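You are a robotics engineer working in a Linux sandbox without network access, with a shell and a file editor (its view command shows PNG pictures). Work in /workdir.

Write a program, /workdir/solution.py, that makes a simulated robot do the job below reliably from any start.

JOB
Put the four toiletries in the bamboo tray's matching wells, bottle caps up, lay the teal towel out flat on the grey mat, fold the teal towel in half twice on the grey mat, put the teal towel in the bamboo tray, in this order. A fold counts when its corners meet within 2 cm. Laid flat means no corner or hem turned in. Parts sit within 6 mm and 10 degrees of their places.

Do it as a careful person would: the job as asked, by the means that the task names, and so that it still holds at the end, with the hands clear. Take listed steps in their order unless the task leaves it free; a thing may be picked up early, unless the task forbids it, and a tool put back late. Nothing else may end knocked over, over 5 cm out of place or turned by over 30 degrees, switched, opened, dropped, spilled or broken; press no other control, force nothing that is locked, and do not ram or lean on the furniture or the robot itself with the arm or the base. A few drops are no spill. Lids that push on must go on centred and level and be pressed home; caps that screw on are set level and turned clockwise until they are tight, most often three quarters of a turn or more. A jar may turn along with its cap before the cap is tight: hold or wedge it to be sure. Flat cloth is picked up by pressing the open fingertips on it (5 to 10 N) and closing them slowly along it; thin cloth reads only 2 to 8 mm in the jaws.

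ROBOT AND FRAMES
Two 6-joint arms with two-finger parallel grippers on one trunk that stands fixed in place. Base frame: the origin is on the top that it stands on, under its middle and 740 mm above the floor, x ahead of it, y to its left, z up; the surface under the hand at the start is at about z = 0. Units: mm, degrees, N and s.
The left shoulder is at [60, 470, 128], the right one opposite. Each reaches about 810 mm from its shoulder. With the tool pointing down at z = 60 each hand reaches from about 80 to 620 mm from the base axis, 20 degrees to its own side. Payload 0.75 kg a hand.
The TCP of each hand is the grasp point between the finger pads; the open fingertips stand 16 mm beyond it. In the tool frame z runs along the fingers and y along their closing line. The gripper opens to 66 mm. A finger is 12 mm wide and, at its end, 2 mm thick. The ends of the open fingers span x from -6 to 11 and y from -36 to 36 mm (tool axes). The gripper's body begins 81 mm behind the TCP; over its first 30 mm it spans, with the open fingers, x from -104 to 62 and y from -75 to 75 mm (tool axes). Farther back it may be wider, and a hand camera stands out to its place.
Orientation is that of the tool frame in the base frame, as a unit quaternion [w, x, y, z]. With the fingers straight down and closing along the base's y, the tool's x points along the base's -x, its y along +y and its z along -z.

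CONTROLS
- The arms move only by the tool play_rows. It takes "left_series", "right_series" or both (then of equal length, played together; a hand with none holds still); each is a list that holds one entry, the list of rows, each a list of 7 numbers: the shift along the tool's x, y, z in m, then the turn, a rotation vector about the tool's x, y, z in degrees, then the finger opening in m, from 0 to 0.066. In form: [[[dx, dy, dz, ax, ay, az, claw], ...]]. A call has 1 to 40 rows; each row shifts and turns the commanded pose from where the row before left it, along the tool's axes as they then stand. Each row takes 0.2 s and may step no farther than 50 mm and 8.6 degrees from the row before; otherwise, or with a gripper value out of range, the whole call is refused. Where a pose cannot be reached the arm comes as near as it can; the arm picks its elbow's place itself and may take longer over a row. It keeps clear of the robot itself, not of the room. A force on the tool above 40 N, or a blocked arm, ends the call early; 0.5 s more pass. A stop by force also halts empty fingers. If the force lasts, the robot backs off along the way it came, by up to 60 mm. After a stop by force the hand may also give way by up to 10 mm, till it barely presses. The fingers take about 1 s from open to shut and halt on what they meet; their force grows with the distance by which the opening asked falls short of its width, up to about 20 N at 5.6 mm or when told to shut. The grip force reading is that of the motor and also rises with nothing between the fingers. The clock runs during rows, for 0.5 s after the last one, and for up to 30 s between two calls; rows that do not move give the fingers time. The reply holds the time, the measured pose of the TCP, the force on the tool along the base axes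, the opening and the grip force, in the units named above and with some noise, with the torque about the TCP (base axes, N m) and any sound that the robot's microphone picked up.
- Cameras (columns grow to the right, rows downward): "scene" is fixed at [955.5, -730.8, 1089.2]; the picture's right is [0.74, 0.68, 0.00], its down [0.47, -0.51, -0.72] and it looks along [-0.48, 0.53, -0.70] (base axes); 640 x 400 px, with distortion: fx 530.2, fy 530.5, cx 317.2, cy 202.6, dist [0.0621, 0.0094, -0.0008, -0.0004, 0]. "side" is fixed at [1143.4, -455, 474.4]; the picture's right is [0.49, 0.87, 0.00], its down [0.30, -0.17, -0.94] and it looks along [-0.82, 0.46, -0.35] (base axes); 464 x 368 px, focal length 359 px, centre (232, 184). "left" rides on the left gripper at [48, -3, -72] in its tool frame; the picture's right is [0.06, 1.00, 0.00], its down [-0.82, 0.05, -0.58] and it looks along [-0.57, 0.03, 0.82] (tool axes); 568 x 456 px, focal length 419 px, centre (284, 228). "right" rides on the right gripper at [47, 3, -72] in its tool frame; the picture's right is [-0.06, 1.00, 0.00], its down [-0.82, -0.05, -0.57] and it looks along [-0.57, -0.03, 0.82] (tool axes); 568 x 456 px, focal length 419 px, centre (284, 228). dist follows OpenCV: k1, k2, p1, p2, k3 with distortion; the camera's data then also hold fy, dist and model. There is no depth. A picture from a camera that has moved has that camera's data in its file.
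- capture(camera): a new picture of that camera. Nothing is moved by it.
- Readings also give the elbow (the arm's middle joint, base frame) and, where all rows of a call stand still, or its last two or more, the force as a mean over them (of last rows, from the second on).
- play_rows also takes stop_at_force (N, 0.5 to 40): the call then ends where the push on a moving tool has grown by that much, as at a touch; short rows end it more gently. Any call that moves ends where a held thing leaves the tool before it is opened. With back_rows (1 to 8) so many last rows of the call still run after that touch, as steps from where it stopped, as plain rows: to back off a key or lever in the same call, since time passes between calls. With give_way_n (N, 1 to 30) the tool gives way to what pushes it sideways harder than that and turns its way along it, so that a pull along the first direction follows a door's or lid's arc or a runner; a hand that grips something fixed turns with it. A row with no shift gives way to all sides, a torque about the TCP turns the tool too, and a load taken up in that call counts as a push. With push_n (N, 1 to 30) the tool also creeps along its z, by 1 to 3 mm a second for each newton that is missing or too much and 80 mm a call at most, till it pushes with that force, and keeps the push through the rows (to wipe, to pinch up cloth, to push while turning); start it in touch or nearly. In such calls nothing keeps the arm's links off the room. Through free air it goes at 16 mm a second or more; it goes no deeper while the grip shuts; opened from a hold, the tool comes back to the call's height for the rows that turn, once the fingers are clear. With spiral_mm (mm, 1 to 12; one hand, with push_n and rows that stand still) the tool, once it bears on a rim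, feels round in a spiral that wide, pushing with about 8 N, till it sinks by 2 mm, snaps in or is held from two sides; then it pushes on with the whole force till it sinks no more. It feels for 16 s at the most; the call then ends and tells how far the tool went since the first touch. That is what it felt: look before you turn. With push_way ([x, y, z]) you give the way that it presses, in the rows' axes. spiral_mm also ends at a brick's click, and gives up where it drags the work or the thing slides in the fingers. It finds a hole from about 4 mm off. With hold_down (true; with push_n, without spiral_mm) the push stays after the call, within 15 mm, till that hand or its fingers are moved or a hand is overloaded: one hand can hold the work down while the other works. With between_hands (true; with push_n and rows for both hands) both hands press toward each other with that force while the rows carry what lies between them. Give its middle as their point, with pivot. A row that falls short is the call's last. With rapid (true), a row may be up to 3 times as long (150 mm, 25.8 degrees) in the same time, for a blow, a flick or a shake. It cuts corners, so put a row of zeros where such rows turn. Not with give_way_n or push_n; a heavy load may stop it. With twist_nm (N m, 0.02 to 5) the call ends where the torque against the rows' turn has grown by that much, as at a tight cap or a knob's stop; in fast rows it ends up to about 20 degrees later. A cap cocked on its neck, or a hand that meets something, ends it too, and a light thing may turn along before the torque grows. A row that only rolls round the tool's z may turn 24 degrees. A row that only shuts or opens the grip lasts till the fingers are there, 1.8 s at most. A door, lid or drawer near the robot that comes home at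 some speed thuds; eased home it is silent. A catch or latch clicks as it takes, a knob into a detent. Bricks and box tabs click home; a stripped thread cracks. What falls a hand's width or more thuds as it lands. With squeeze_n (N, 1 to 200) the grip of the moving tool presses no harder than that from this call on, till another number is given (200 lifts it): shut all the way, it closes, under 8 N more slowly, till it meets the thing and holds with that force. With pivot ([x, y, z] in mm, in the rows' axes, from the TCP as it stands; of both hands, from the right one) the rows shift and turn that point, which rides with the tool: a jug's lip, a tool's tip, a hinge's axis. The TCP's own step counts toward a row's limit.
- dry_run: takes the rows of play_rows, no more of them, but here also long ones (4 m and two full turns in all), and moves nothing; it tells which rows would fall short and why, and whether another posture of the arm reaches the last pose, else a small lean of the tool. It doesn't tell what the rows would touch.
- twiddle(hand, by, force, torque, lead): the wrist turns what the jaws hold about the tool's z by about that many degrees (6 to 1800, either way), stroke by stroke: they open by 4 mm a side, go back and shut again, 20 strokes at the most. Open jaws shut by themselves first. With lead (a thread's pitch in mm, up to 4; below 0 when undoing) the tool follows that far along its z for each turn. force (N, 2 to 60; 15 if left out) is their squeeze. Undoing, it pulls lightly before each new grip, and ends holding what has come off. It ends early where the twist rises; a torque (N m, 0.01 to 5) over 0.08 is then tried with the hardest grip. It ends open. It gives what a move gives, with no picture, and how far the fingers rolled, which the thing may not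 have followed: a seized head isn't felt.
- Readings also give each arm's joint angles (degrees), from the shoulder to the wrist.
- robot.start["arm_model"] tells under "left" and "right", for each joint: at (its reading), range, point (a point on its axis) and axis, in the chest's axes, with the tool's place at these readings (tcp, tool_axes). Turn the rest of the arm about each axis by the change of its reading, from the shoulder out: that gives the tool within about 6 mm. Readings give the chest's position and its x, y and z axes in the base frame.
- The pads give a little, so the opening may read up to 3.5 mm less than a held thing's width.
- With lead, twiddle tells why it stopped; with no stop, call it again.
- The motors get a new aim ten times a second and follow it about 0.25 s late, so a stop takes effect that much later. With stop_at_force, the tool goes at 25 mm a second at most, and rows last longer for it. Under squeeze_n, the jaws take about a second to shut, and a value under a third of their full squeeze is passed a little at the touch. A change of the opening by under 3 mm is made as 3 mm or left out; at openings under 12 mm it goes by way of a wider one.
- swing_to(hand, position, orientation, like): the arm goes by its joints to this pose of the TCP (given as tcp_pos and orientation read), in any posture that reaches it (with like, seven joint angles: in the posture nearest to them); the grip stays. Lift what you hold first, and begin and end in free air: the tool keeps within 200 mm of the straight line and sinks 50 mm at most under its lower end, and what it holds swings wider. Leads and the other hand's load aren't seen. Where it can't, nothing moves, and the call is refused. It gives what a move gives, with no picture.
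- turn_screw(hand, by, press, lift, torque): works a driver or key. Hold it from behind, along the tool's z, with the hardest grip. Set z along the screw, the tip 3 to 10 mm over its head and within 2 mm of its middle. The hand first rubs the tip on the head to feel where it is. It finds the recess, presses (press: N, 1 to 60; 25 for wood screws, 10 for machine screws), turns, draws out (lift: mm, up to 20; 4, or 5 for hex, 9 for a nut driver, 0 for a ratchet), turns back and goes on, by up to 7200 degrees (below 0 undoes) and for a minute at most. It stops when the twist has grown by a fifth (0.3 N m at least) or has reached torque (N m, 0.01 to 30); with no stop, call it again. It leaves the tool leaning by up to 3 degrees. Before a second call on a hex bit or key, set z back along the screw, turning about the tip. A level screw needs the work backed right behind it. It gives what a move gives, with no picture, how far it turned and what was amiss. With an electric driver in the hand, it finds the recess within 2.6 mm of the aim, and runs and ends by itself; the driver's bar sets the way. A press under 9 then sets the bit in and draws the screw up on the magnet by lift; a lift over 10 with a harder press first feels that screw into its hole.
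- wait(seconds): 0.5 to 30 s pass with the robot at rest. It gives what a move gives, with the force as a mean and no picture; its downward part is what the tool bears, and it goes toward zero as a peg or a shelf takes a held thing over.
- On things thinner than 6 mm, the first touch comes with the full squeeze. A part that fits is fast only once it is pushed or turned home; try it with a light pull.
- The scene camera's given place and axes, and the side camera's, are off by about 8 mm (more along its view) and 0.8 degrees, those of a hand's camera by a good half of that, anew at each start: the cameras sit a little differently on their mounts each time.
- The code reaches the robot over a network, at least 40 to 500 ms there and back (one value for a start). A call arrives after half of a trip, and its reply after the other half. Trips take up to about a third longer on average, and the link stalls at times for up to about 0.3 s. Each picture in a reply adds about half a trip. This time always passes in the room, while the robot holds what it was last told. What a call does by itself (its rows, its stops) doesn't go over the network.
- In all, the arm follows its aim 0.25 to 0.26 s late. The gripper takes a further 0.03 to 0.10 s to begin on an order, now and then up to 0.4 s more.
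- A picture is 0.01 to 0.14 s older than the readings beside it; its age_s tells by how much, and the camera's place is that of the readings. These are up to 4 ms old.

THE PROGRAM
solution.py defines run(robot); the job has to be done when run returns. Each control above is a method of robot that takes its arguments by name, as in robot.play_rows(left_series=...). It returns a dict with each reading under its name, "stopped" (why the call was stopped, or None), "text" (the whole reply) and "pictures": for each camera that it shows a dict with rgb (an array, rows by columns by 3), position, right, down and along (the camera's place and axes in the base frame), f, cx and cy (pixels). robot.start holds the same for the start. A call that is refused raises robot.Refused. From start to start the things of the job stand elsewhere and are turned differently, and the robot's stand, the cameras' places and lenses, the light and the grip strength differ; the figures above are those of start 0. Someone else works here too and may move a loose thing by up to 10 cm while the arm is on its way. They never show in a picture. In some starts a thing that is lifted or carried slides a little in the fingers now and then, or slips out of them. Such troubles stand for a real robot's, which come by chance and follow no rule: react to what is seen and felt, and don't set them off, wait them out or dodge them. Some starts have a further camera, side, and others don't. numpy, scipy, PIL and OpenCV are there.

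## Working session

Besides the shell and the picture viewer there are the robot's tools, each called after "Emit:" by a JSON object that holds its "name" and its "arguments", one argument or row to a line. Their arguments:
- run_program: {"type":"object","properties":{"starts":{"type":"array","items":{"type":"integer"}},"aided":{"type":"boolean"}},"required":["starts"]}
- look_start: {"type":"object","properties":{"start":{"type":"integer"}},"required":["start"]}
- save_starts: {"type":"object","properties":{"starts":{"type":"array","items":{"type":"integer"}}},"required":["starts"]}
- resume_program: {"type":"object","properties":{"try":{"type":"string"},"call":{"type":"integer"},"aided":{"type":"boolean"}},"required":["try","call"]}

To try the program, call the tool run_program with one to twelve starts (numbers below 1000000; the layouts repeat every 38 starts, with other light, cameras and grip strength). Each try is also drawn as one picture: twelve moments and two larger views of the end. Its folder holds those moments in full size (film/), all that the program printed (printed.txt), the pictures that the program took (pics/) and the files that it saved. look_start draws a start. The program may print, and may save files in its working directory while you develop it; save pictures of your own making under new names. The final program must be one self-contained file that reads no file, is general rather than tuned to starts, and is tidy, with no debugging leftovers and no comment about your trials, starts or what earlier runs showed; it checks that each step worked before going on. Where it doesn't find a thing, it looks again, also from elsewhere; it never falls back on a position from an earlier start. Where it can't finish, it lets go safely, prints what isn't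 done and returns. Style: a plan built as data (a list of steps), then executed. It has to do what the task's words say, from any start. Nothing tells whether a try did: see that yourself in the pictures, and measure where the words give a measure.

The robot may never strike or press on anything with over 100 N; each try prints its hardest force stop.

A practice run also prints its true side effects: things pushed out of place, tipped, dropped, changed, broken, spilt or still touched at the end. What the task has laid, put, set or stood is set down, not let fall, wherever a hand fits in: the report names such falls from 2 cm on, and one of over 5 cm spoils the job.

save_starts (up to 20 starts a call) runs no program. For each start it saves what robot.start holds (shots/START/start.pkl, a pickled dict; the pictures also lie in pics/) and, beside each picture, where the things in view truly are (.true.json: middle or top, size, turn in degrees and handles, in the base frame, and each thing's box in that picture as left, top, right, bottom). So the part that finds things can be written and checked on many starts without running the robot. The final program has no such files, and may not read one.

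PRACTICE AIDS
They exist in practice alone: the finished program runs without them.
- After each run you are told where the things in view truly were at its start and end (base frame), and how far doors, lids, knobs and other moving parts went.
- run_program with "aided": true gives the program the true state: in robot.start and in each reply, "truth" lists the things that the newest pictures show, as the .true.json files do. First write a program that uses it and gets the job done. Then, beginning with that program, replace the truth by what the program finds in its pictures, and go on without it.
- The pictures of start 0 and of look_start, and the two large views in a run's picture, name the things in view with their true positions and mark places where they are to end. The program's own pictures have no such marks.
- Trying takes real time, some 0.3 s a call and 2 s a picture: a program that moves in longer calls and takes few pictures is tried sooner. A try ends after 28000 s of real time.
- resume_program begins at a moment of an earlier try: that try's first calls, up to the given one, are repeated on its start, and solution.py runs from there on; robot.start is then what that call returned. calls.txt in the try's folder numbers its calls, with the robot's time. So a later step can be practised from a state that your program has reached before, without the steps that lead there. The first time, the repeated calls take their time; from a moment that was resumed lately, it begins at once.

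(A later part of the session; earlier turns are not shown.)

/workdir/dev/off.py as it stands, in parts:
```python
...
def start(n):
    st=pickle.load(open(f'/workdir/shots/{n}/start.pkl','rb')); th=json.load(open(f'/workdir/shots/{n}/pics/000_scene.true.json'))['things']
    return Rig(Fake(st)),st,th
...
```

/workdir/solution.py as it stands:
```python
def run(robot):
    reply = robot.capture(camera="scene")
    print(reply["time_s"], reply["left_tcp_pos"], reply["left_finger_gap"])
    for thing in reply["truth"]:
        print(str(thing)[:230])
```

Emit:
{"name": "resume_program", "arguments": {
  "try": "047_start1063",
  "call": 102,
  "aided": true
}}

```text
start 1063: the program crashed; ended at 142 s after 1 calls; force stops 0; side effects: wg shampoo1 is still touched; picture: runs/048_start1063/film.png
truly, at the start (base frame, mm): boxed soap middle [582.0, 243.0, 11.0], turned 155.0 degrees; toothpaste carton middle [584.0, 319.0, 38.0], turned 86.0 degrees; little shampoo bottle middle [595.0, 397.0, 39.0], turned 160.0 degrees; little shampoo bottle middle [604.0, 491.0, 39.0], turned 48.0 degrees; teal towel middle [414.0, -447.0, 21.0], its own corners [[432.0, -490.0, 3.0], [335.0, -526.0, 5.0], [414.0, -295.0, 5.0], [553.0, -458.0, 3.0]], 33% lying open; grey mat top [435.0, -80.0, 0.0], turned 90.0 degrees; bamboo tray top [388.0, 341.0, 6.0], turned 90.0 degrees; bamboo tray middle [388.0, 310.0, 12.0], turned 90.0 degrees
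truly, at the end (base frame, mm): boxed soap middle [472.0, 210.0, 27.0], turned 90.0 degrees; toothpaste carton middle [398.0, 208.0, 44.0], turned 90.0 degrees; little shampoo bottle middle [287.0, 208.0, 45.0], turned 118.0 degrees; little shampoo bottle middle [603.0, 491.0, 39.0], turned 48.0 degrees; teal towel middle [414.0, -447.0, 21.0], its own corners [[432.0, -490.0, 3.0], [335.0, -526.0, 5.0], [414.0, -295.0, 5.0], [553.0, -458.0, 3.0]], 33% lying open; grey mat top [435.0, -80.0, 0.0], turned 90.0 degrees; bamboo tray top [388.0, 341.0, 6.0], turned 90.0 degrees; bamboo tray middle [388.0, 310.0, 12.0], turned 90.0 degrees
Traceback (most recent call last):
  File "solution.py", line 3, in run
    print(reply["time_s"], reply["left_tcp_pos"], reply["left_finger_gap"])
          ~~~~~^^^^^^^^^^
KeyError: 'time_s'
```

```bash
cd /workdir && cat > dev/probe.py <<'E'
def run(robot):
    reply = robot.capture(camera="scene")
    print(robot.start["text"][:900])
    for thing in reply["truth"]:
        print(str(thing)[:260])
E
cp dev/probe.py solution.py
```

```text
(no output)
```

Emit:
{"name": "resume_program", "arguments": {
  "try": "047_start1063",
  "call": 103,
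  "aided": true
}}

```text
start 1063: the program ran to its end; ended at 147 s after 1 calls; force stops 0; side effects: wg shampoo1 is still touched; wg paste is still touched; picture: runs/049_start1063/film.png
truly, at the start (base frame, mm): boxed soap middle [582.0, 243.0, 11.0], turned 155.0 degrees; toothpaste carton middle [584.0, 319.0, 38.0], turned 86.0 degrees; little shampoo bottle middle [595.0, 397.0, 39.0], turned 160.0 degrees; little shampoo bottle middle [604.0, 491.0, 39.0], turned 48.0 degrees; teal towel middle [414.0, -447.0, 21.0], its own corners [[432.0, -490.0, 3.0], [335.0, -526.0, 5.0], [414.0, -295.0, 5.0], [553.0, -458.0, 3.0]], 33% lying open; grey mat top [435.0, -80.0, 0.0], turned 90.0 degrees; bamboo tray top [388.0, 341.0, 6.0], turned 90.0 degrees; bamboo tray middle [388.0, 310.0, 12.0], turned 90.0 degrees
truly, at the end (base frame, mm): boxed soap middle [458.0, 190.0, 27.0], turned 89.0 degrees; toothpaste carton middle [375.0, 184.0, 49.0], turned 92.0 degrees; little shampoo bottle middle [273.0, 193.0, 45.0], turned 116.0 degrees; little shampoo bottle middle [348.0, 212.0, 85.0], turned 49.0 degrees; teal towel middle [414.0, -447.0, 21.0], its own corners [[432.0, -490.0, 3.0], [335.0, -526.0, 5.0], [414.0, -295.0, 5.0], [553.0, -458.0, 3.0]], 33% lying open; grey mat top [435.0, -80.0, 0.0], turned 90.0 degrees; bamboo tray top [377.0, 323.0, 6.0], turned 89.0 degrees; bamboo tray middle [376.0, 292.0, 12.0], turned 89.0 degrees
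time_s: 146.7
left_tcp_pos: [351.9, 212.9, 93.8]
left_orientation: [0.0, -0.038, 0.999, -0.011]
left_wrist_force: [11.3, -4.4, 3.8]
left_wrist_torque: [-0.02, 0.14, 0.09]
left_finger_gap: 28.2
left_grip_force: 32.7
left_joint angles: [40.9, 10.0, 0.0, 103.6, 1.0, 65.5, 44.8]
left_elbow: [144.0, 398.1, 413.1]
right_tcp_pos: [343.4, -385.0, 258.3]
right_orientation: [0.003, -0.006, 1.0, -0.021]
right_wrist_force: [-0.2, 0.4, 0.1]
right_wrist_torque: [0.0, 0.0, 0.02]
right_finger_gap: 66.0
right_grip_force: 0.0
right_joint angles: [18.3, -11.5, 0.0, 97.0, -2.4, 95.0, 17.4]
right_elbow: [58.1, -470.9, 434.0]
left joints allow a turn about the tool's z of: [220.0, -130.0]
chest position: [-0.0, -0.1, 128.0]
chest axes: [[1.0, 0.0, 0.0], [0.0, 1.0, 0.0], [0.0, 0.0, 1.0]]
{'name': 'boxed soap', 'centre': [458.0, 190.0, 27.0], 'size': [46.0, 62.0, 22.0], 'yaw': 89.0, 'tilt': 0, 'foot_top_z': [16.0, 38.0]}
{'name': 'toothpaste carton', 'centre': [375.0, 184.0, 49.0], 'size': [40.0, 20.0, 75.0], 'yaw': 92.0, 'tilt': 20, 'foot_top_z': [6.0, 91.0]}
{'name': 'little shampoo bottle', 'centre': [273.0, 193.0, 45.0], 'size': [30.0, 30.0, 78.0], 'yaw': 116.0, 'tilt': 0, 'foot_top_z': [6.0, 84.0]}
{'name': 'little shampoo bottle', 'centre': [348.0, 212.0, 85.0], 'size': [30.0, 30.0, 78.0], 'yaw': 49.0, 'tilt': 1, 'foot_top_z': [46.0, 125.0]}
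{'name': 'teal towel', 'centre': [414.0, -447.0, 21.0], 'corners': [[413.0, -543.0, 24.0], [553.0, -458.0, 3.0], [414.0, -295.0, 5.0], [307.0, -404.0, 14.0]], 'top_z': 67.0, 'own_corners': [[432.0, -490.0, 3.0], [335.0, -526.0, 5.0], [414.0, -295.0, 5.0], [553
{'name': 'grey mat', 'top': [435.0, -80.0, 0.0], 'size': [470.0, 340.0], 'yaw': 90.0}
{'name': 'bamboo tray', 'top': [377.0, 323.0, 6.0], 'size': [196.0, 258.0], 'yaw': 89.0}
{'name': 'bamboo tray', 'centre': [376.0, 292.0, 12.0], 'size': [270.0, 270.0, 24.0], 'yaw': 89.0, 'tilt': 0, 'foot_top_z': [0.0, 24.0]}
```

```bash
cd /workdir && cp sol_v3.py solution.py; ls runs | tail -3; cat runs/049_start1063/printed.txt; cat src/10_head.py | sed -n 1,200p
```

```text
047_start1071
048_start1063
049_start1063
time_s: 146.7
left_tcp_pos: [351.9, 212.9, 93.8]
left_orientation: [0.0, -0.038, 0.999, -0.011]
left_wrist_force: [11.3, -4.4, 3.8]
left_wrist_torque: [-0.02, 0.14, 0.09]
left_finger_gap: 28.2
left_grip_force: 32.7
left_joint angles: [40.9, 10.0, 0.0, 103.6, 1.0, 65.5, 44.8]
left_elbow: [144.0, 398.1, 413.1]
right_tcp_pos: [343.4, -385.0, 258.3]
right_orientation: [0.003, -0.006, 1.0, -0.021]
right_wrist_force: [-0.2, 0.4, 0.1]
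right_wrist_torque: [0.0, 0.0, 0.02]
right_finger_gap: 66.0
right_grip_force: 0.0
right_joint angles: [18.3, -11.5, 0.0, 97.0, -2.4, 95.0, 17.4]
right_elbow: [58.1, -470.9, 434.0]
left joints allow a turn about the tool's z of: [220.0, -130.0]
chest position: [-0.0, -0.1, 128.0]
chest axes: [[1.0, 0.0, 0.0], [0.0, 1.0, 0.0], [0.0, 0.0, 1.0]]
{'name': 'boxed soap', 'centre': [458.0, 190.0, 27.0], 'size': [46.0, 62.0, 22.0], 'yaw': 89.0, 'tilt': 0, 'foot_top_z': [16.0, 38.0]}
{'name': 'toothpaste carton', 'centre': [375.0, 184.0, 49.0], 'size': [40.0, 20.0, 75.0], 'yaw': 92.0, 'tilt': 20, 'foot_top_z': [6.0, 91.0]}
{'name': 'little shampoo bottle', 'centre': [273.0, 193.0, 45.0], 'size': [30.0, 30.0, 78.0], 'yaw': 116.0, 'tilt': 0, 'foot_top_z': [6.0, 84.0]}
{'name': 'little shampoo bottle', 'centre': [348.0, 212.0, 85.0], 'size': [30.0, 30.0, 78.0], 'yaw': 49.0, 'tilt': 1, 'foot_top_z': [46.0, 125.0]}
{'name': 'teal towel', 'centre': [414.0, -447.0, 21.0], 'corners': [[413.0, -543.0, 24.0], [553.0, -458.0, 3.0], [414.0, -295.0, 5.0], [307.0, -404.0, 14.0]], 'top_z': 67.0, 'own_corners': [[432.0, -490.0, 3.0], [335.0, -526.0, 5.0], [414.0, -295.0, 5.0], [553
{'name': 'grey mat', 'top': [435.0, -80.0, 0.0], 'size': [470.0, 340.0], 'yaw': 90.0}
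{'name': 'bamboo tray', 'top': [377.0, 323.0, 6.0], 'size': [196.0, 258.0], 'yaw': 89.0}
{'name': 'bamboo tray', 'centre': [376.0, 292.0, 12.0], 'size': [270.0, 270.0, 24.0], 'yaw': 89.0, 'tilt': 0, 'foot_top_z': [0.0, 24.0]}
"""Packs a bamboo tray: four toiletries go into their wells, then a towel is laid flat, folded twice and put in.

Lengths are in mm. Angles given as plain numbers are in degrees; joint vectors are in radians.
Poses are 4 x 4 matrices in the base frame unless their name says otherwise.
"""
import itertools
from dataclasses import dataclass, replace
from functools import cached_property
from typing import Callable

import cv2
import numpy as np
from scipy import ndimage
from scipy.spatial import KDTree
from scipy.spatial.distance import cdist
from scipy.spatial.transform import Rotation

HANDS = ("left", "right")
UP = np.array([0.0, 0.0, 1.0])


class Failed(Exception):
    """A step could not be done."""


# ---------------------------------------------------------------- geometry

def spin(axis, angle):
    """Rotation by an angle in radians about axis 0, 1 or 2."""
    c, s = np.cos(angle), np.sin(angle)
    i, j = (axis + 1) % 3, (axis + 2) % 3
    matrix = np.eye(3)
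    matrix[i, i], matrix[i, j], matrix[j, i], matrix[j, j] = c, -s, s, c
    return matrix


def turn(degrees):
    """Rotation matrix of a rotation vector."""
    return cv2.Rodrigues(np.radians(np.asarray(degrees, float)))[0]


def turn_of(matrix):
    """Rotation vector of a rotation matrix."""
    return np.degrees(Rotation.from_matrix(matrix).as_rotvec())


def pose(rotation, position):
    matrix = np.eye(4)
    matrix[:3, :3], matrix[:3, 3] = rotation, position
    return matrix


def inverse(frame):
    return pose(frame[:3, :3].T, -frame[:3, :3].T @ frame[:3, 3])


def nudge(six):
    """Pose of a shift and a rotation vector."""
    return pose(turn(six[3:6]), six[:3])


def flat_pose(x, y, yaw):
    return pose(spin(2, np.radians(yaw)), [x, y, 0.0])


def shifted(frame, by):
    return pose(frame[:3, :3], frame[:3, 3] + by)


def carry(frame, points):
    """Points given in a frame, in that frame's parent."""
    return np.asarray(points, float) @ frame[:3, :3].T + frame[:3, 3]


def length(vector):
    return np.linalg.norm(vector, axis=-1)


def unit(vector):
    return vector / np.maximum(length(vector), 1e-9)[..., None]


def heading(vector):
    return np.degrees(np.arctan2(vector[1], vector[0]))


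def along(degrees):
    """Level unit vector with this heading."""
    return np.array([np.cos(np.radians(degrees)), np.sin(np.radians(degrees)), 0.0])


def wrapped(degrees, period=360.0):
    return (degrees + period / 2) % period - period / 2


def at_height(point, z):
    return np.array([point[0], point[1], z], float)


def pointing(yaw=0.0, lean=0.0, toward=None):
    """Tool rotation: fingers down and turned by yaw, then leant so that they point toward a heading."""
    axis = along((yaw if toward is None else toward) - 90.0)
    return turn(lean * axis) @ spin(2, np.radians(yaw)) @ np.diag([-1.0, 1.0, -1.0])
```

```bash
cd /workdir && grep -n "WELL\|TRAY_\|TOWEL_BAY" src/40_survey.py src/30_view.py | head -20; python3 - <<'E'
import numpy as np
def d(p,lo=np.array([388,188.]),hi=np.array([408,228.])):
    return np.linalg.norm(np.maximum(np.maximum(lo-p,p-hi),0),axis=-1)-15
for gx in (340,343,346,349):
  a=np.array([603,491.]);b=np.array([gx,208.])
  s=np.linspace(0,1,13)[:,None]; f=np.linspace(0,1,1000)[:,None]
  print(gx,d(a+s*(b-a)).min().round(1),d(a+f*(b-a)).min().round(1))
E
grep -n "track(" src/*.py; cat dev/fake.py
```

```text
src/40_survey.py:6:TRAY_HALF, TRAY_RIM, TRAY_FLOOR = 135.0, 24.0, 6.0
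src/40_survey.py:7:TOWEL_BAY, TOWEL_BAY_SIZE = np.array([0.0, 31.0, TRAY_RIM]), (258.0, 196.0)
src/40_survey.py:8:BOTTLE_WELLS = [np.array([-102.5, -101.4, TRAY_RIM]), np.array([-45.2, -101.4, TRAY_RIM])]
src/40_survey.py:9:CARTON_WELL = np.array([8.7, -101.3, TRAY_RIM])
src/40_survey.py:10:SOAP_WELL = np.array([84.0, -101.5, TRAY_RIM])
src/40_survey.py:12:TRAY_EDGES = (circle_edges(BOTTLE_WELLS[0], 17) + circle_edges(BOTTLE_WELLS[1], 17) + rectangle_edges(CARTON_WELL, (23, 43), 4)
src/40_survey.py:13:              + rectangle_edges(SOAP_WELL, (67, 50), 5) + rectangle_edges(TOWEL_BAY, TOWEL_BAY_SIZE, 8))
src/40_survey.py:14:CLOSE_TRAY_EDGES = (circle_edges(BOTTLE_WELLS[0], 17, 48) + circle_edges(BOTTLE_WELLS[1], 17, 48) + rectangle_edges(CARTON_WELL, (23, 43), 2)
src/40_survey.py:15:                    + rectangle_edges(SOAP_WELL, (67, 50), 3) + rectangle_edges(TOWEL_BAY, TOWEL_BAY_SIZE, 5))
src/40_survey.py:116:        self.tray_place = best_fit(scene, np.clip(shade, -0.3, 0.3), TRAY_EDGES, TRAY_RIM, range(-180, 180, 3), 4)[0]
src/40_survey.py:130:        for name, edges, frame, test in [("mat", MAT_EDGES, self.mat, mat_border), ("tray", TRAY_EDGES, self.tray, well_border)][:1 + with_tray]:
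340 11.3 6.5
343 8.6 4.6
346 5.9 2.6
349 3.2 0.7
src/20_arm.py:104:    def track(self, poses):
src/20_arm.py:185:        tracks = {hand: self.arms[hand].track(way if isinstance(way, list) else [way]) for hand, way in ways.items()}
src/60_toiletries.py:69:                room = min(clearance(carry(arm.true_pose(joints), points), self.others(load), tray) for joints in arm.track(way)[12:])
"""A kinematic stand-in: executes rows exactly, so that programs can be dry-tested offline."""
import sys; sys.path.insert(0,'/workdir/dev')
from chk_moves import *
import sol
class Kin:
    class Refused(Exception): pass
    def __init__(s,g): s.g=g; s.gap={h:66. for h in HANDS}; s.cloth=4.; s.room=1e9
    def reply(s):
        r={'stopped':None}
        for h,a in s.g.arms.items():
            T=a.links(a.next)[2]; q=Rotation.from_matrix(T[:3,:3]).as_quat()
            r.update({h+'_orientation':np.roll(q,1),h+'_tcp_pos':T[:3,3],h+'_finger_gap':max(s.cloth,a.opening),h+'_wrist_force':[0,0,12],h+'_joint angles':np.insert(np.degrees(a.next),2,0)})
        return r
    def play_rows(s,**k): return s.reply()
    def wait(s,**k): return s.reply()
def kinematic(g,T):
    k=Kin(g); g.robot=k
    for a in g.arms.values():
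        a.next=a.joints.copy()
        def commands(path,push=0.0,a=a):
            a.next=np.array(path[-1])
            for j in path:
                P=carry(a.true_pose(np.array(j)),hand_points(a.opening)); r=min(t.distance(P).min() for t in T.toiletries.things)
                k.room=min(k.room,r)
            return list(path)
        a.commands=commands
    return k
def shape(T,corners):
    o=Outline.__new__(Outline); c=np.array([at_height(p,0) for p in corners]); o.points=np.concatenate([np.linspace(a,b,int(length(b-a)/2),endpoint=False) for a,b in zip(c,np.roll(c,-1,0))])
    o.seen=np.ones(len(o.points),bool); o.open=cv2.contourArea(o.points[:,:2].astype(np.float32))/283/418; o.middle=c.mean(0); o.shades={}; return o
def rect(x0,x1,y0,y1): return [(x0,y0),(x1,y0),(x1,y1),(x0,y1)]
def seated(T):
    return [Thing(k,T.survey.tray@pose(np.eye(3),at_height(w,k.floor))) for k in KINDS for w in k.wells]
if __name__=='__main__':
  sol.note=lambda *a: print('     ',*a) if a[0] in('MOVE','pinch') else 0
  sol.tw=lambda:None
  for run in sys.argv[1:]:
    i,vs,o,t=looks(run)[0]; T=towel_for(run,vs); k=kinematic(T.rig,T); x,y=T.survey.mat_place[:2]; T.toiletries.things=seated(T); T.rig.arms['left'].wall=T.survey.tray_place[1]+285; print(run,x,y)
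    RealOutline=sol.Outline
    def go(name,f,*shapes):
        t0=time.time(); k.room=1e9; shapes=list(shapes)
        T.outline=lambda z=0: shapes.pop(0) if len(shapes)>1 else shapes[0]
        try: f(); print('  ok',name,round(time.time()-t0,1),'room',round(k.room))
        except Failed as e: print('  FAILED',name,e); T.hands.holds.clear()
        T.hands.travel({},{})
    T.rig.look=lambda cam: None
    go('draw',T.open_up,o)
    go('diag',T.open_up,shape(T,[(400,-440),(440,-200),(290,60),(250,-150)]))
    go('spread',T.open_up,shape(T,[(410,-465),(430,-46),(165,-24),(160,-150)]))
    go('spread2',T.open_up,shape(T,rect(200,480,y-208,y+208)))
    class O:
        def __init__(s,*a,**k): pass
        def corner_near(s,p,r=0): return p
    sol.Outline=O
    go('fold1',T.fold_along,shape(T,rect(x-150,x+133,y-209,y+209)))
    k.cloth=7
    go('fold2',T.fold_across,shape(T,rect(x-135,x+5,y-209,y+209)),shape(T,rect(x-135,x+5,-358,60)))
    k.cloth=12; T.toiletries.look_round=lambda *a:0; T.look=lambda:[]; T.toiletries.look_from=lambda *a:0
    go('pack',T.pack,shape(T,rect(x-135,x+10,-145,60)))
    k.cloth=4
    for h in HANDS: go('strip '+h,lambda:T.hands.strip(h),o)
    T.last=Move({}); go('fetch',T.open_up,shape(T,rect(x-100,x+50,y+330,y+480)))
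    sol.Outline=RealOutline
```

```bash
cd /workdir && cat src/55_see_things.py; sed -n 1,175p src/40_survey.py
```

```text
# ---------------------------------------------------------------- toiletries in pictures

@dataclass
class Contour:
    """A stretch of a thing's outline in one view: points in the thing's frame, the way out in the picture, the colour inside."""
    view: View
    points: np.ndarray
    normals: np.ndarray
    paint: np.ndarray
    hidden: np.ndarray

    def contrast(self, pixels, width):
        """How well edges at these pixels fit the thing, from 0 to 1, and whether they can be seen."""
        inner, outer = pixels - width * self.normals, pixels + width * self.normals
        step = length(self.view.at(self.view.tones, inner) - self.view.at(self.view.tones, outer))
        seen = self.view.inside(outer, 0) & ~self.view.at(self.hidden, pixels)
        return np.minimum(step / 0.3, 1) * self.view.at(self.paint, inner) * seen, seen

    def edges(self, frame, reach):
        """The sharpest edge across each point: the indices of the points that have one, and its pixels."""
        pixels = self.view.project(carry(frame, self.points))
        steps = np.arange(-reach - 1.5, reach + 1.51, 0.5)
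        lines = pixels + self.normals * steps[:, None, None]
        tones = np.stack([sample(self.view.tones[..., k], lines) for k in range(3)], axis=-1)
        slope = length(tones[4:] - tones[:-4])
        fitting = self.contrast(lines[3:-3], 2.5)[0] > 0.25
        peaks = slope[1:-1] * fitting * (slope[1:-1] >= np.maximum(slope[:-2], slope[2:]))
        best = np.argmax(np.minimum(peaks, 0.25) / (1 + (steps[3:-3, None] / reach) ** 2), axis=0)
        index = np.arange(len(pixels))
        before, peak, after = (slope[best + k, index] for k in range(3))
        offset = steps[best + 3] + 0.25 * (before - after) / np.minimum(before - 2 * peak + after, -1e-6)
        found = peaks[best, index] > 0.06
        return index[found], (pixels + self.normals * offset[:, None])[found]


def contours(kind, frame, view, others=(), count=60):
    """The outlines of a thing's parts in a view, leaving out what a part in front or another thing covers."""
    camera = view.pose
    if carry(inverse(camera), frame[:3, 3])[2] < 20:
        return []
    nearer = [thing for thing in others if length(thing.middle - camera[:3, 3]) < length(Thing(kind, frame).middle - camera[:3, 3])]
    aside = np.abs(carry(view.arm.mount() @ inverse(camera) @ frame, kind.parts[-1][0])[:, 1]).max() > view.gap / 2 + 6
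    hidden = view.fingers & aside | view.cover([carry(thing.pose, thing.outline()) for thing in nearer])
    sunk = abs(frame[2, 3] - kind.floor) < 3.5 and frame[2, 2] > 0.98
    result, front = [], None
    from_above = carry(inverse(frame), camera[:3, 3])[2] > kind.size[2] + 10
    for points, colours in kind.parts if from_above or kind.round else kind.parts[-1:]:
        pixels = view.project(carry(frame, points), camera).astype(np.float32)
        ring = cv2.convexHull(pixels, returnPoints=False)[:, 0]
        ring = np.r_[ring, ring[0]]
        sides = np.diff(pixels[ring], axis=0)
        run = np.r_[0, np.cumsum(length(sides))]
        marks = (np.arange(count) + 0.5) / count * run[-1]
        spots = np.column_stack([np.interp(marks, run, column) for column in points[ring].T])
        normals = unit(sides[np.searchsorted(run, marks) - 1, ::-1] * [1, -1])
        shown = np.array([front is None or cv2.pointPolygonTest(front, pixel.tolist(), True) < -3
                          for pixel in view.project(carry(frame, spots), camera)])
        if sunk:
            shown &= carry(frame, spots)[:, 2] > TRAY_RIM
        result.append(Contour(view, spots[shown], normals[shown], np.any([view.paint[colour] for colour in colours], axis=0), hidden))
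        front = pixels[ring]
    return result


def match(kind, frame, views, shifts, width, others=()):
    """For each shift of a thing, the share of its outline that the views bear out, less when little of it is in sight."""
    total, seen = np.zeros(len(shifts)), np.zeros(len(shifts))
    for view in views:
        for contour in contours(kind, frame, view, others):
            fit, sight = contour.contrast(view.project(carry(frame, contour.points) + shifts[:, None]), width)
            total, seen = total + fit.sum(axis=1), seen + sight.sum(axis=1)
    return total / np.maximum(seen, 20 + 20 * len(kind.parts))


def search(kind, frames, axes, reach, views, width, others=()):
    """The poses, each at its best shift along two axes by up to reach, with the best one first."""
    nearest = min(length(view.pose[:3, 3] - Thing(kind, frames[0]).middle) / view.focal[0] for view in views)
    steps = np.linspace(-reach, reach, 2 * int(reach / (1.1 * width * nearest)) + 3)
    shifts = np.stack(np.meshgrid(steps, steps), axis=-1).reshape(-1, 2) @ axes
    scores = np.array([match(kind, frame, views, shifts, width, others) for frame in frames])
    return [shifted(frames[k], shifts[scores[k].argmax()]) for k in np.argsort(-scores.max(axis=1))]


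def refine(kind, frame, axes, spread, views, others=(), reaches=(6, 3, 2)):
    """Fits a thing's pose to the edges in the views; spread tells how far it may shift and turn along the axes.

    Gives the pose and the share of its outline that is borne out.
    """
    pivot = pose(axes, Thing(kind, frame).middle)

    def placed(values):
        return pivot @ nudge(values) @ inverse(pivot) @ frame

    values = np.zeros(6)
    for reach in reaches:
        found = [(contour, *contour.edges(placed(values), reach)) for view in views for contour in contours(kind, placed(values), view, others)]

        def misfits(values):
            return np.concatenate([np.zeros(0)] + [
                np.sum((contour.view.project(carry(placed(values), contour.points[index])) - pixels) * contour.normals[index], axis=1)
                for contour, index, pixels in found])

        values = robust_fit(misfits, values, np.zeros(6), np.array(spread, float), max(0.7, reach / 4))
    return placed(values), match(kind, placed(values), views, np.zeros((1, 3)), 2.0, others)[0]


def resting_poses(kind, place, fallen):
    """The ways in which a thing may stand at a place or, if it has fallen, lie or lean there."""
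    if not fallen:
        return [pose(spin(2, np.radians(yaw)), place) for yaw in range(0, 1 if kind.round else 180, 10)]
    frames = []
    for axis, tilt in itertools.product(range(2 - kind.round), np.radians([18, 36, 54, 72, 90] + [105] * kind.round)):
        tipped = Thing(kind, pose(spin(axis, tilt), np.zeros(3))).resting(place[2])
        frames += [flat_pose(*place[:2], yaw) @ shifted(tipped.pose, -at_height(tipped.middle, 0)) for yaw in range(0, 360, 15)]
    return frames


def locate(kind, frames, reach, views, others=(), width=3.0):
    """A resting thing near one of some poses, and how well the views bear it out."""
    results = []
    for frame in search(kind, frames, np.eye(3)[:2], reach, views, width, others)[:1 + len(frames) // 40]:
        if frame[2, 2] > 0.999:
            spread = [10, 10, 0.7, 0.3, 0.3, 0.01 if kind.round else 10]
        else:
            spread = [10, 10, 6, 10, 10, 10] if len(views) > 1 else [10, 10, 2, 3, 3, 10]
        results.append(refine(kind, frame, np.eye(3), spread, views, others, (2 * width, width, 3, 2)))
    frame, score = max(results, key=lambda pair: pair[1])
    if kind is CARTON and frame[2, 2] < 0.5:
        frame = max((frame, frame @ pose(spin(0, np.pi), UP * kind.size[2])), key=lambda option: band_seen(option, views))
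    return Thing(kind, frame), score


def band_seen(frame, views):
    """How much red the views show round the top end of the carton."""
    band = carry(frame, [[x, y, CARTON.badge[1]] for x in (-10, 10) for y in (-12, 0, 12)])
    return sum(view.at(view.paint["red"], view.project(band)).sum() for view in views)


def badges(kind, view, fallen, known):
    """Places on the table where a view shows the colour of a kind of thing, other than on the known things."""
    colour, height = kind.badge[0], min(kind.size) if fallen else kind.badge[1]
    covered = view.cover([carry(thing.pose, thing.outline()) for thing in known])
    mask = cv2.morphologyEx((view.paint[colour] & ~view.fingers & ~covered).astype(np.uint8), cv2.MORPH_OPEN, np.ones((3, 3)))
    count, _, stats, centres = cv2.connectedComponentsWithStats(cv2.morphologyEx(mask, cv2.MORPH_CLOSE, np.ones((15, 15))))
    places = [view.ground(centres[k], height) for k in range(1, count)]
    return [at_height(place, 0) for place, area in zip(places, stats[1:, cv2.CC_STAT_AREA])
            if 40 < area * (length(place - view.pose[:3, 3]) / view.focal[0]) ** 2 < 8000]


def white_posts(views, known):
    """Places where the views show something white and as tall as the carton standing: its band shows only from two sides."""
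    step, votes = 5.0, 0
    for view in views:
        hidden = view.fingers | view.cover([carry(thing.pose, thing.outline()) for thing in known])
        bright = view.light > 0.9 * np.median(np.r_[view.light[view.yellow > 0.15], 100])
        foot, top = (view.top_view(np.where(hidden, np.nan, paint), *TABLE_AREA, step, z)
                     for paint, z in ((view.paint["white"], 8), (view.paint["white"] & bright, CARTON.size[2])))
        votes = votes + np.nan_to_num(np.minimum(foot, top) - 0.5)
    labels, count = ndimage.label(votes > 0.4)
    cells = [np.argwhere(labels == k + 1) for k in range(count)]
    return [at_height(TABLE_AREA[0] + step * group.mean(axis=0), 0) for group in cells if 300 < len(group) * step ** 2 < 2500]


def sight_tray(tray, views, things, spread, reaches):
    """Fits the tray's place, height and yaw to the edges of its wells; also gives the number of edge points that agree."""
    hidden = [view.fingers | view.cover([carry(thing.pose, points) for thing in things for points, _ in thing.kind.parts]) for view in views]
    pivot = pose(np.eye(3), carry(tray, CARTON_WELL))

    def placed(values):
        return pivot @ pose(spin(2, np.radians(values[3])), values[:3]) @ inverse(pivot) @ tray

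    values = np.zeros(4)
    for reach in reaches:
        found = [view.find_edges(CLOSE_TRAY_EDGES.moved(placed(values)), view.pose, reach, well_border, mask) for view, mask in zip(views, hidden)]

        def misfits(values):
            return np.concatenate([np.sum((view.project(carry(placed(values), CLOSE_TRAY_EDGES.points[index])) - pixels) * normals, axis=1)
                                   for view, (index, pixels, normals) in zip(views, found)])

        values = robust_fit(misfits, values, np.zeros(4), np.array(spread, float), max(0.7, reach / 5))
    return placed(values), int(np.sum(np.abs(misfits(values)) < 1.5))

# ---------------------------------------------------------------- the mat, the tray and the arms' errors

MAT_SIZE = np.array([340.0, 470.0])
MAT_COLOUR = np.array([67.5, 74.3, 83.2])
TRAY_HALF, TRAY_RIM, TRAY_FLOOR = 135.0, 24.0, 6.0
TOWEL_BAY, TOWEL_BAY_SIZE = np.array([0.0, 31.0, TRAY_RIM]), (258.0, 196.0)
BOTTLE_WELLS = [np.array([-102.5, -101.4, TRAY_RIM]), np.array([-45.2, -101.4, TRAY_RIM])]
CARTON_WELL = np.array([8.7, -101.3, TRAY_RIM])
SOAP_WELL = np.array([84.0, -101.5, TRAY_RIM])
MAT_EDGES = rectangle_edges([0, 0, 0], MAT_SIZE, 6)
TRAY_EDGES = (circle_edges(BOTTLE_WELLS[0], 17) + circle_edges(BOTTLE_WELLS[1], 17) + rectangle_edges(CARTON_WELL, (23, 43), 4)
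              + rectangle_edges(SOAP_WELL, (67, 50), 5) + rectangle_edges(TOWEL_BAY, TOWEL_BAY_SIZE, 8))
CLOSE_TRAY_EDGES = (circle_edges(BOTTLE_WELLS[0], 17, 48) + circle_edges(BOTTLE_WELLS[1], 17, 48) + rectangle_edges(CARTON_WELL, (23, 43), 2)
                    + rectangle_edges(SOAP_WELL, (67, 50), 3) + rectangle_edges(TOWEL_BAY, TOWEL_BAY_SIZE, 5))
FINGER_EDGES = (straight_edge([0.5, 33, 16], [8, 33, 16], [0, 0, 1], 1.2) + straight_edge([-1.8, 33, 14], [-6.7, 33, -16], [-1, 0, 0], 3)
                + straight_edge([0.5, -33, 16], [8, -33, 16], [0, 0, 1], 1.2) + straight_edge([-1.8, -33, 14], [-6.7, -33, -16], [-1, 0, 0], 3))
ARM_SPREAD = np.array([1.5, 1, 1, 3, 2, 2] + [3, 3, 3, 0.5, 0.5, 0.5] + [4, 4, 2, 0.3, 0.3, 0.3])
SCENE_SPREAD = np.array([8, 8, 12, 0.8, 0.8, 0.8])
WALL_BEYOND_TRAY = 285.0
TABLE_AREA = (100, -800), (800, 800)

# Where the hands look from: x and y from the mat's middle, height, yaw and lean.
HIGH_VIEWS = [{"left": (-120, 270, 280, -20, -15), "right": (-90, -170, 290, -45, -25)},
              {"left": (-60, 340, 220, 60, -25), "right": (-60, -60, 220, 80, 10)}]
LOW_VIEWS = [{"left": (30, 230, 150, 90, 10), "right": (50, -240, 140, 90, 10)},
             {"left": (-170, 220, 140, 45, 10), "right": (-170, -140, 140, 90, -35)},
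             {"left": (-170, 340, 140, -45, -35), "right": (-170, 40, 130, 45, 10)},
             {"left": (-60, 230, 140, -45, -15), "right": (-170, -140, 130, 0, 10)},
             {"left": (-170, 140, 130, -90, 10), "right": (-60, -160, 130, -45, 10)}]
ASIDE = {"right": (-90, -300, 250, 0, 0)}


def mat_border(inner, outer):
    return (outer.yellow - inner.yellow > 0.22) & (inner.red > -0.3) & (inner.light > 0.3 * outer.light) & (outer.light > 1.2 * inner.light)


def well_border(inner, outer):
    return (outer.yellow > 0.1) & (inner.yellow > 0.05) & (outer.light > 1.15 * inner.light)


def finger_border(inner, outer):
    return (inner.light < 60) & (outer.light > 1.6 * inner.light + 5)


def best_fit(view, measure, edges, z, yaws, width):
    """Place and yaw at which a measure rises the most from inside the edges to outside; also that mean rise."""
    step = 3.0
    top = view.top_view(measure, *TABLE_AREA, step, z)
    top = np.nan_to_num(top, nan=np.nanmedian(top)).astype(np.float32)
    half = int(length(edges.points[:, :2]).max() / step) + 5
    best = (-np.inf, None)
    for yaw in yaws:
        turned = edges.moved(flat_pose(0, 0, yaw))
        pattern = np.zeros((2 * half + 1, 2 * half + 1), np.float32)
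        for sign in (-1, 1):
            cells = ((turned.points + sign * width * turned.outward)[:, :2] / step).round().astype(int) + half
            np.add.at(pattern, tuple(cells.T), sign / len(cells))
        score = cv2.filter2D(top, -1, pattern, borderType=cv2.BORDER_REPLICATE)
        cell = np.unravel_index(score.argmax(), score.shape)
        best = max(best, (score[cell], [*(TABLE_AREA[0] + step * np.array(cell)), yaw]), key=lambda pair: pair[0])
    return np.array(best[1], float), best[0]


class Survey:
    """Finds the mat and the tray and, from their edges in all pictures together, the errors of arms and cameras."""

    def __init__(self, rig):
        self.rig, self.views = rig, []
        self.mat_place, self.tray_place = np.zeros((2, 3))

    def measure(self):
        """Looks at the mat and the tray from many sides, first from high up, and fits all errors to what is seen."""
        scene = self.rig.look("scene")
        self.mat_place = best_fit(scene, np.clip(scene.yellow, -0.15, 0.25), MAT_EDGES, 0, range(-20, 21, 2), 7)[0]
        for view in (scene, *map(self.rig.look, HANDS)):
            self.balance(view)
        scene = self.rig.look("scene")
        self.views = [scene]
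        self.adjust([8, 5, 3], with_tray=False)
        for views, reaches in ((HIGH_VIEWS, [60, 30, 15]), (LOW_VIEWS, [30, 15])):
            for places in views:
                self.go_to(places)
                self.views += [self.rig.look(hand) for hand in HANDS]
            self.adjust(reaches, with_tray=False)
            self.find_tray(scene)
            self.adjust([10, 5, 3, 3])
        self.rig.arms["left"].wall = self.tray_place[1] + WALL_BEYOND_TRAY
        self.go_to(ASIDE)

    def balance(self, view):
        """Sets a camera's gains so that the mat has its own colour and is not too dark, if the view shows enough of it."""
        x, y = np.meshgrid(*(np.arange(35 - half, half - 35, 5) for half in MAT_SIZE / 2))
        pixels = view.project(carry(self.mat, np.stack([x, y, 0 * x], axis=-1)))
        bare = view.inside(pixels) & view.at(~view.fingers & (view.red > -0.4) & (view.light > 30), pixels)
        if bare.sum() > 150:
            colour = np.median(view.at(view.rgb, pixels[bare]), axis=0)
            self.rig.colour_gains[view.camera] *= MAT_COLOUR / colour * max(1, colour.mean() / MAT_COLOUR.mean())

    def go_to(self, places):
        self.rig.move({hand: pose(pointing(yaw, lean), self.mat[:3, 3] + [x, y, z]) for hand, (x, y, z, yaw, lean) in places.items()}, rest=1)

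    def is_sound(self):
        """Whether each hand has seen the mat's edges, and the left one the tray's, just where the fit puts them."""
        counts = {("left", "mat"): 0, ("right", "mat"): 0, ("left", "tray"): 0}
        for view in self.views:
            for name, points, _, _ in self.matches(view, 2, True):
                if (view.camera, name) in counts:
                    counts[view.camera, name] += len(points)
        note("sound", counts)
        return min(counts.values()) > 60

    def find_tray(self, scene):
        wood = np.log(scene.light + 5) * (scene.yellow > 0.1)
        shade = np.where(wood > 0, wood - ndimage.gaussian_filter(wood, 6) / np.maximum(ndimage.gaussian_filter((wood > 0) * 1.0, 6), 0.01), 0)
        self.tray_place = best_fit(scene, np.clip(shade, -0.3, 0.3), TRAY_EDGES, TRAY_RIM, range(-180, 180, 3), 4)[0]

    @property
    def mat(self):
        return flat_pose(*self.mat_place)

    @property
    def tray(self):
        return flat_pose(*self.tray_place)

    def matches(self, view, reach, with_tray):
        """Edge points found in a view, as (frame's name, points in that frame, pixels, normals)."""
        camera, hidden = view.pose, view.fingers
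        found = []
        for name, edges, frame, test in [("mat", MAT_EDGES, self.mat, mat_border), ("tray", TRAY_EDGES, self.tray, well_border)][:1 + with_tray]:
            index, pixels, normals = view.find_edges(edges.moved(frame), camera, reach, test, hidden)
            found.append((name, edges.points[index], pixels, normals))
        if view.arm and view.gap > OPEN - 0.5:
            index, pixels, normals = view.find_edges(FINGER_EDGES, view.arm.mount(), 1.5 * reach, finger_border)
            found.append(("fingers", FINGER_EDGES.points[index], pixels, normals))
        return found

    def adjust(self, reaches, with_tray=True):
        """Matches edges and fits all errors in turn, seeking the edges ever nearer to where they are expected."""
        arms = self.rig.arms
        spread = np.r_[ARM_SPREAD, ARM_SPREAD, SCENE_SPREAD, np.full(6, 1e3)]
        for reach in reaches:
            matched = [(view, self.matches(view, reach if view.arm else min(reach, 3 if self.views[1:] else 8), with_tray)) for view in self.views]

            def misfits(values):
                errors = {"left": values[:18], "right": values[18:36], "scene": values[36:42]}
                frames = {"mat": flat_pose(*values[42:45]), "tray": flat_pose(*values[45:])}
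                result = []
                for view, found in matched:
                    camera = view.pose_with(errors[view.camera])
                    for name, points, pixels, normals in found:
                        if name == "fingers":
                            shown = view.project(points, view.arm.mount(errors[view.camera]))
                        else:
                            shown = view.project(carry(frames[name], points), camera)
                        result.append(np.sum((shown - pixels) * normals, axis=1))
                return np.concatenate(result)

            values = np.r_[arms["left"].errors, arms["right"].errors, self.rig.scene_error, self.mat_place, self.tray_place]
            middle = np.r_[np.zeros(42), values[42:]]
            values = robust_fit(misfits, values, middle, spread, max(0.6, reach / 5))
            arms["left"].errors, arms["right"].errors, self.rig.scene_error, self.mat_place, self.tray_place = np.split(values, [18, 36, 42, 45])


def robust_fit(misfits, values, middle, spread, scale):
    """Gauss-Newton fit that discounts misfits beyond scale and holds the values near their middle."""
    for _ in range(2):
        base = misfits(values)
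        slopes = np.column_stack([(misfits(values + 0.01 * axis) - base) / 0.01 for axis in np.eye(len(values))])
        step = np.zeros(len(values))
        for _ in range(8):
            weights = 1 / (1 + ((base + slopes @ step) / scale) ** 2) / (2 * scale) ** 2
            information = slopes.T @ (slopes * weights[:, None]) + np.diag(spread ** -2.0)
            step = -np.linalg.solve(information, slopes.T @ (weights * base) + (values - middle) / spread ** 2)
        values = values + step
```

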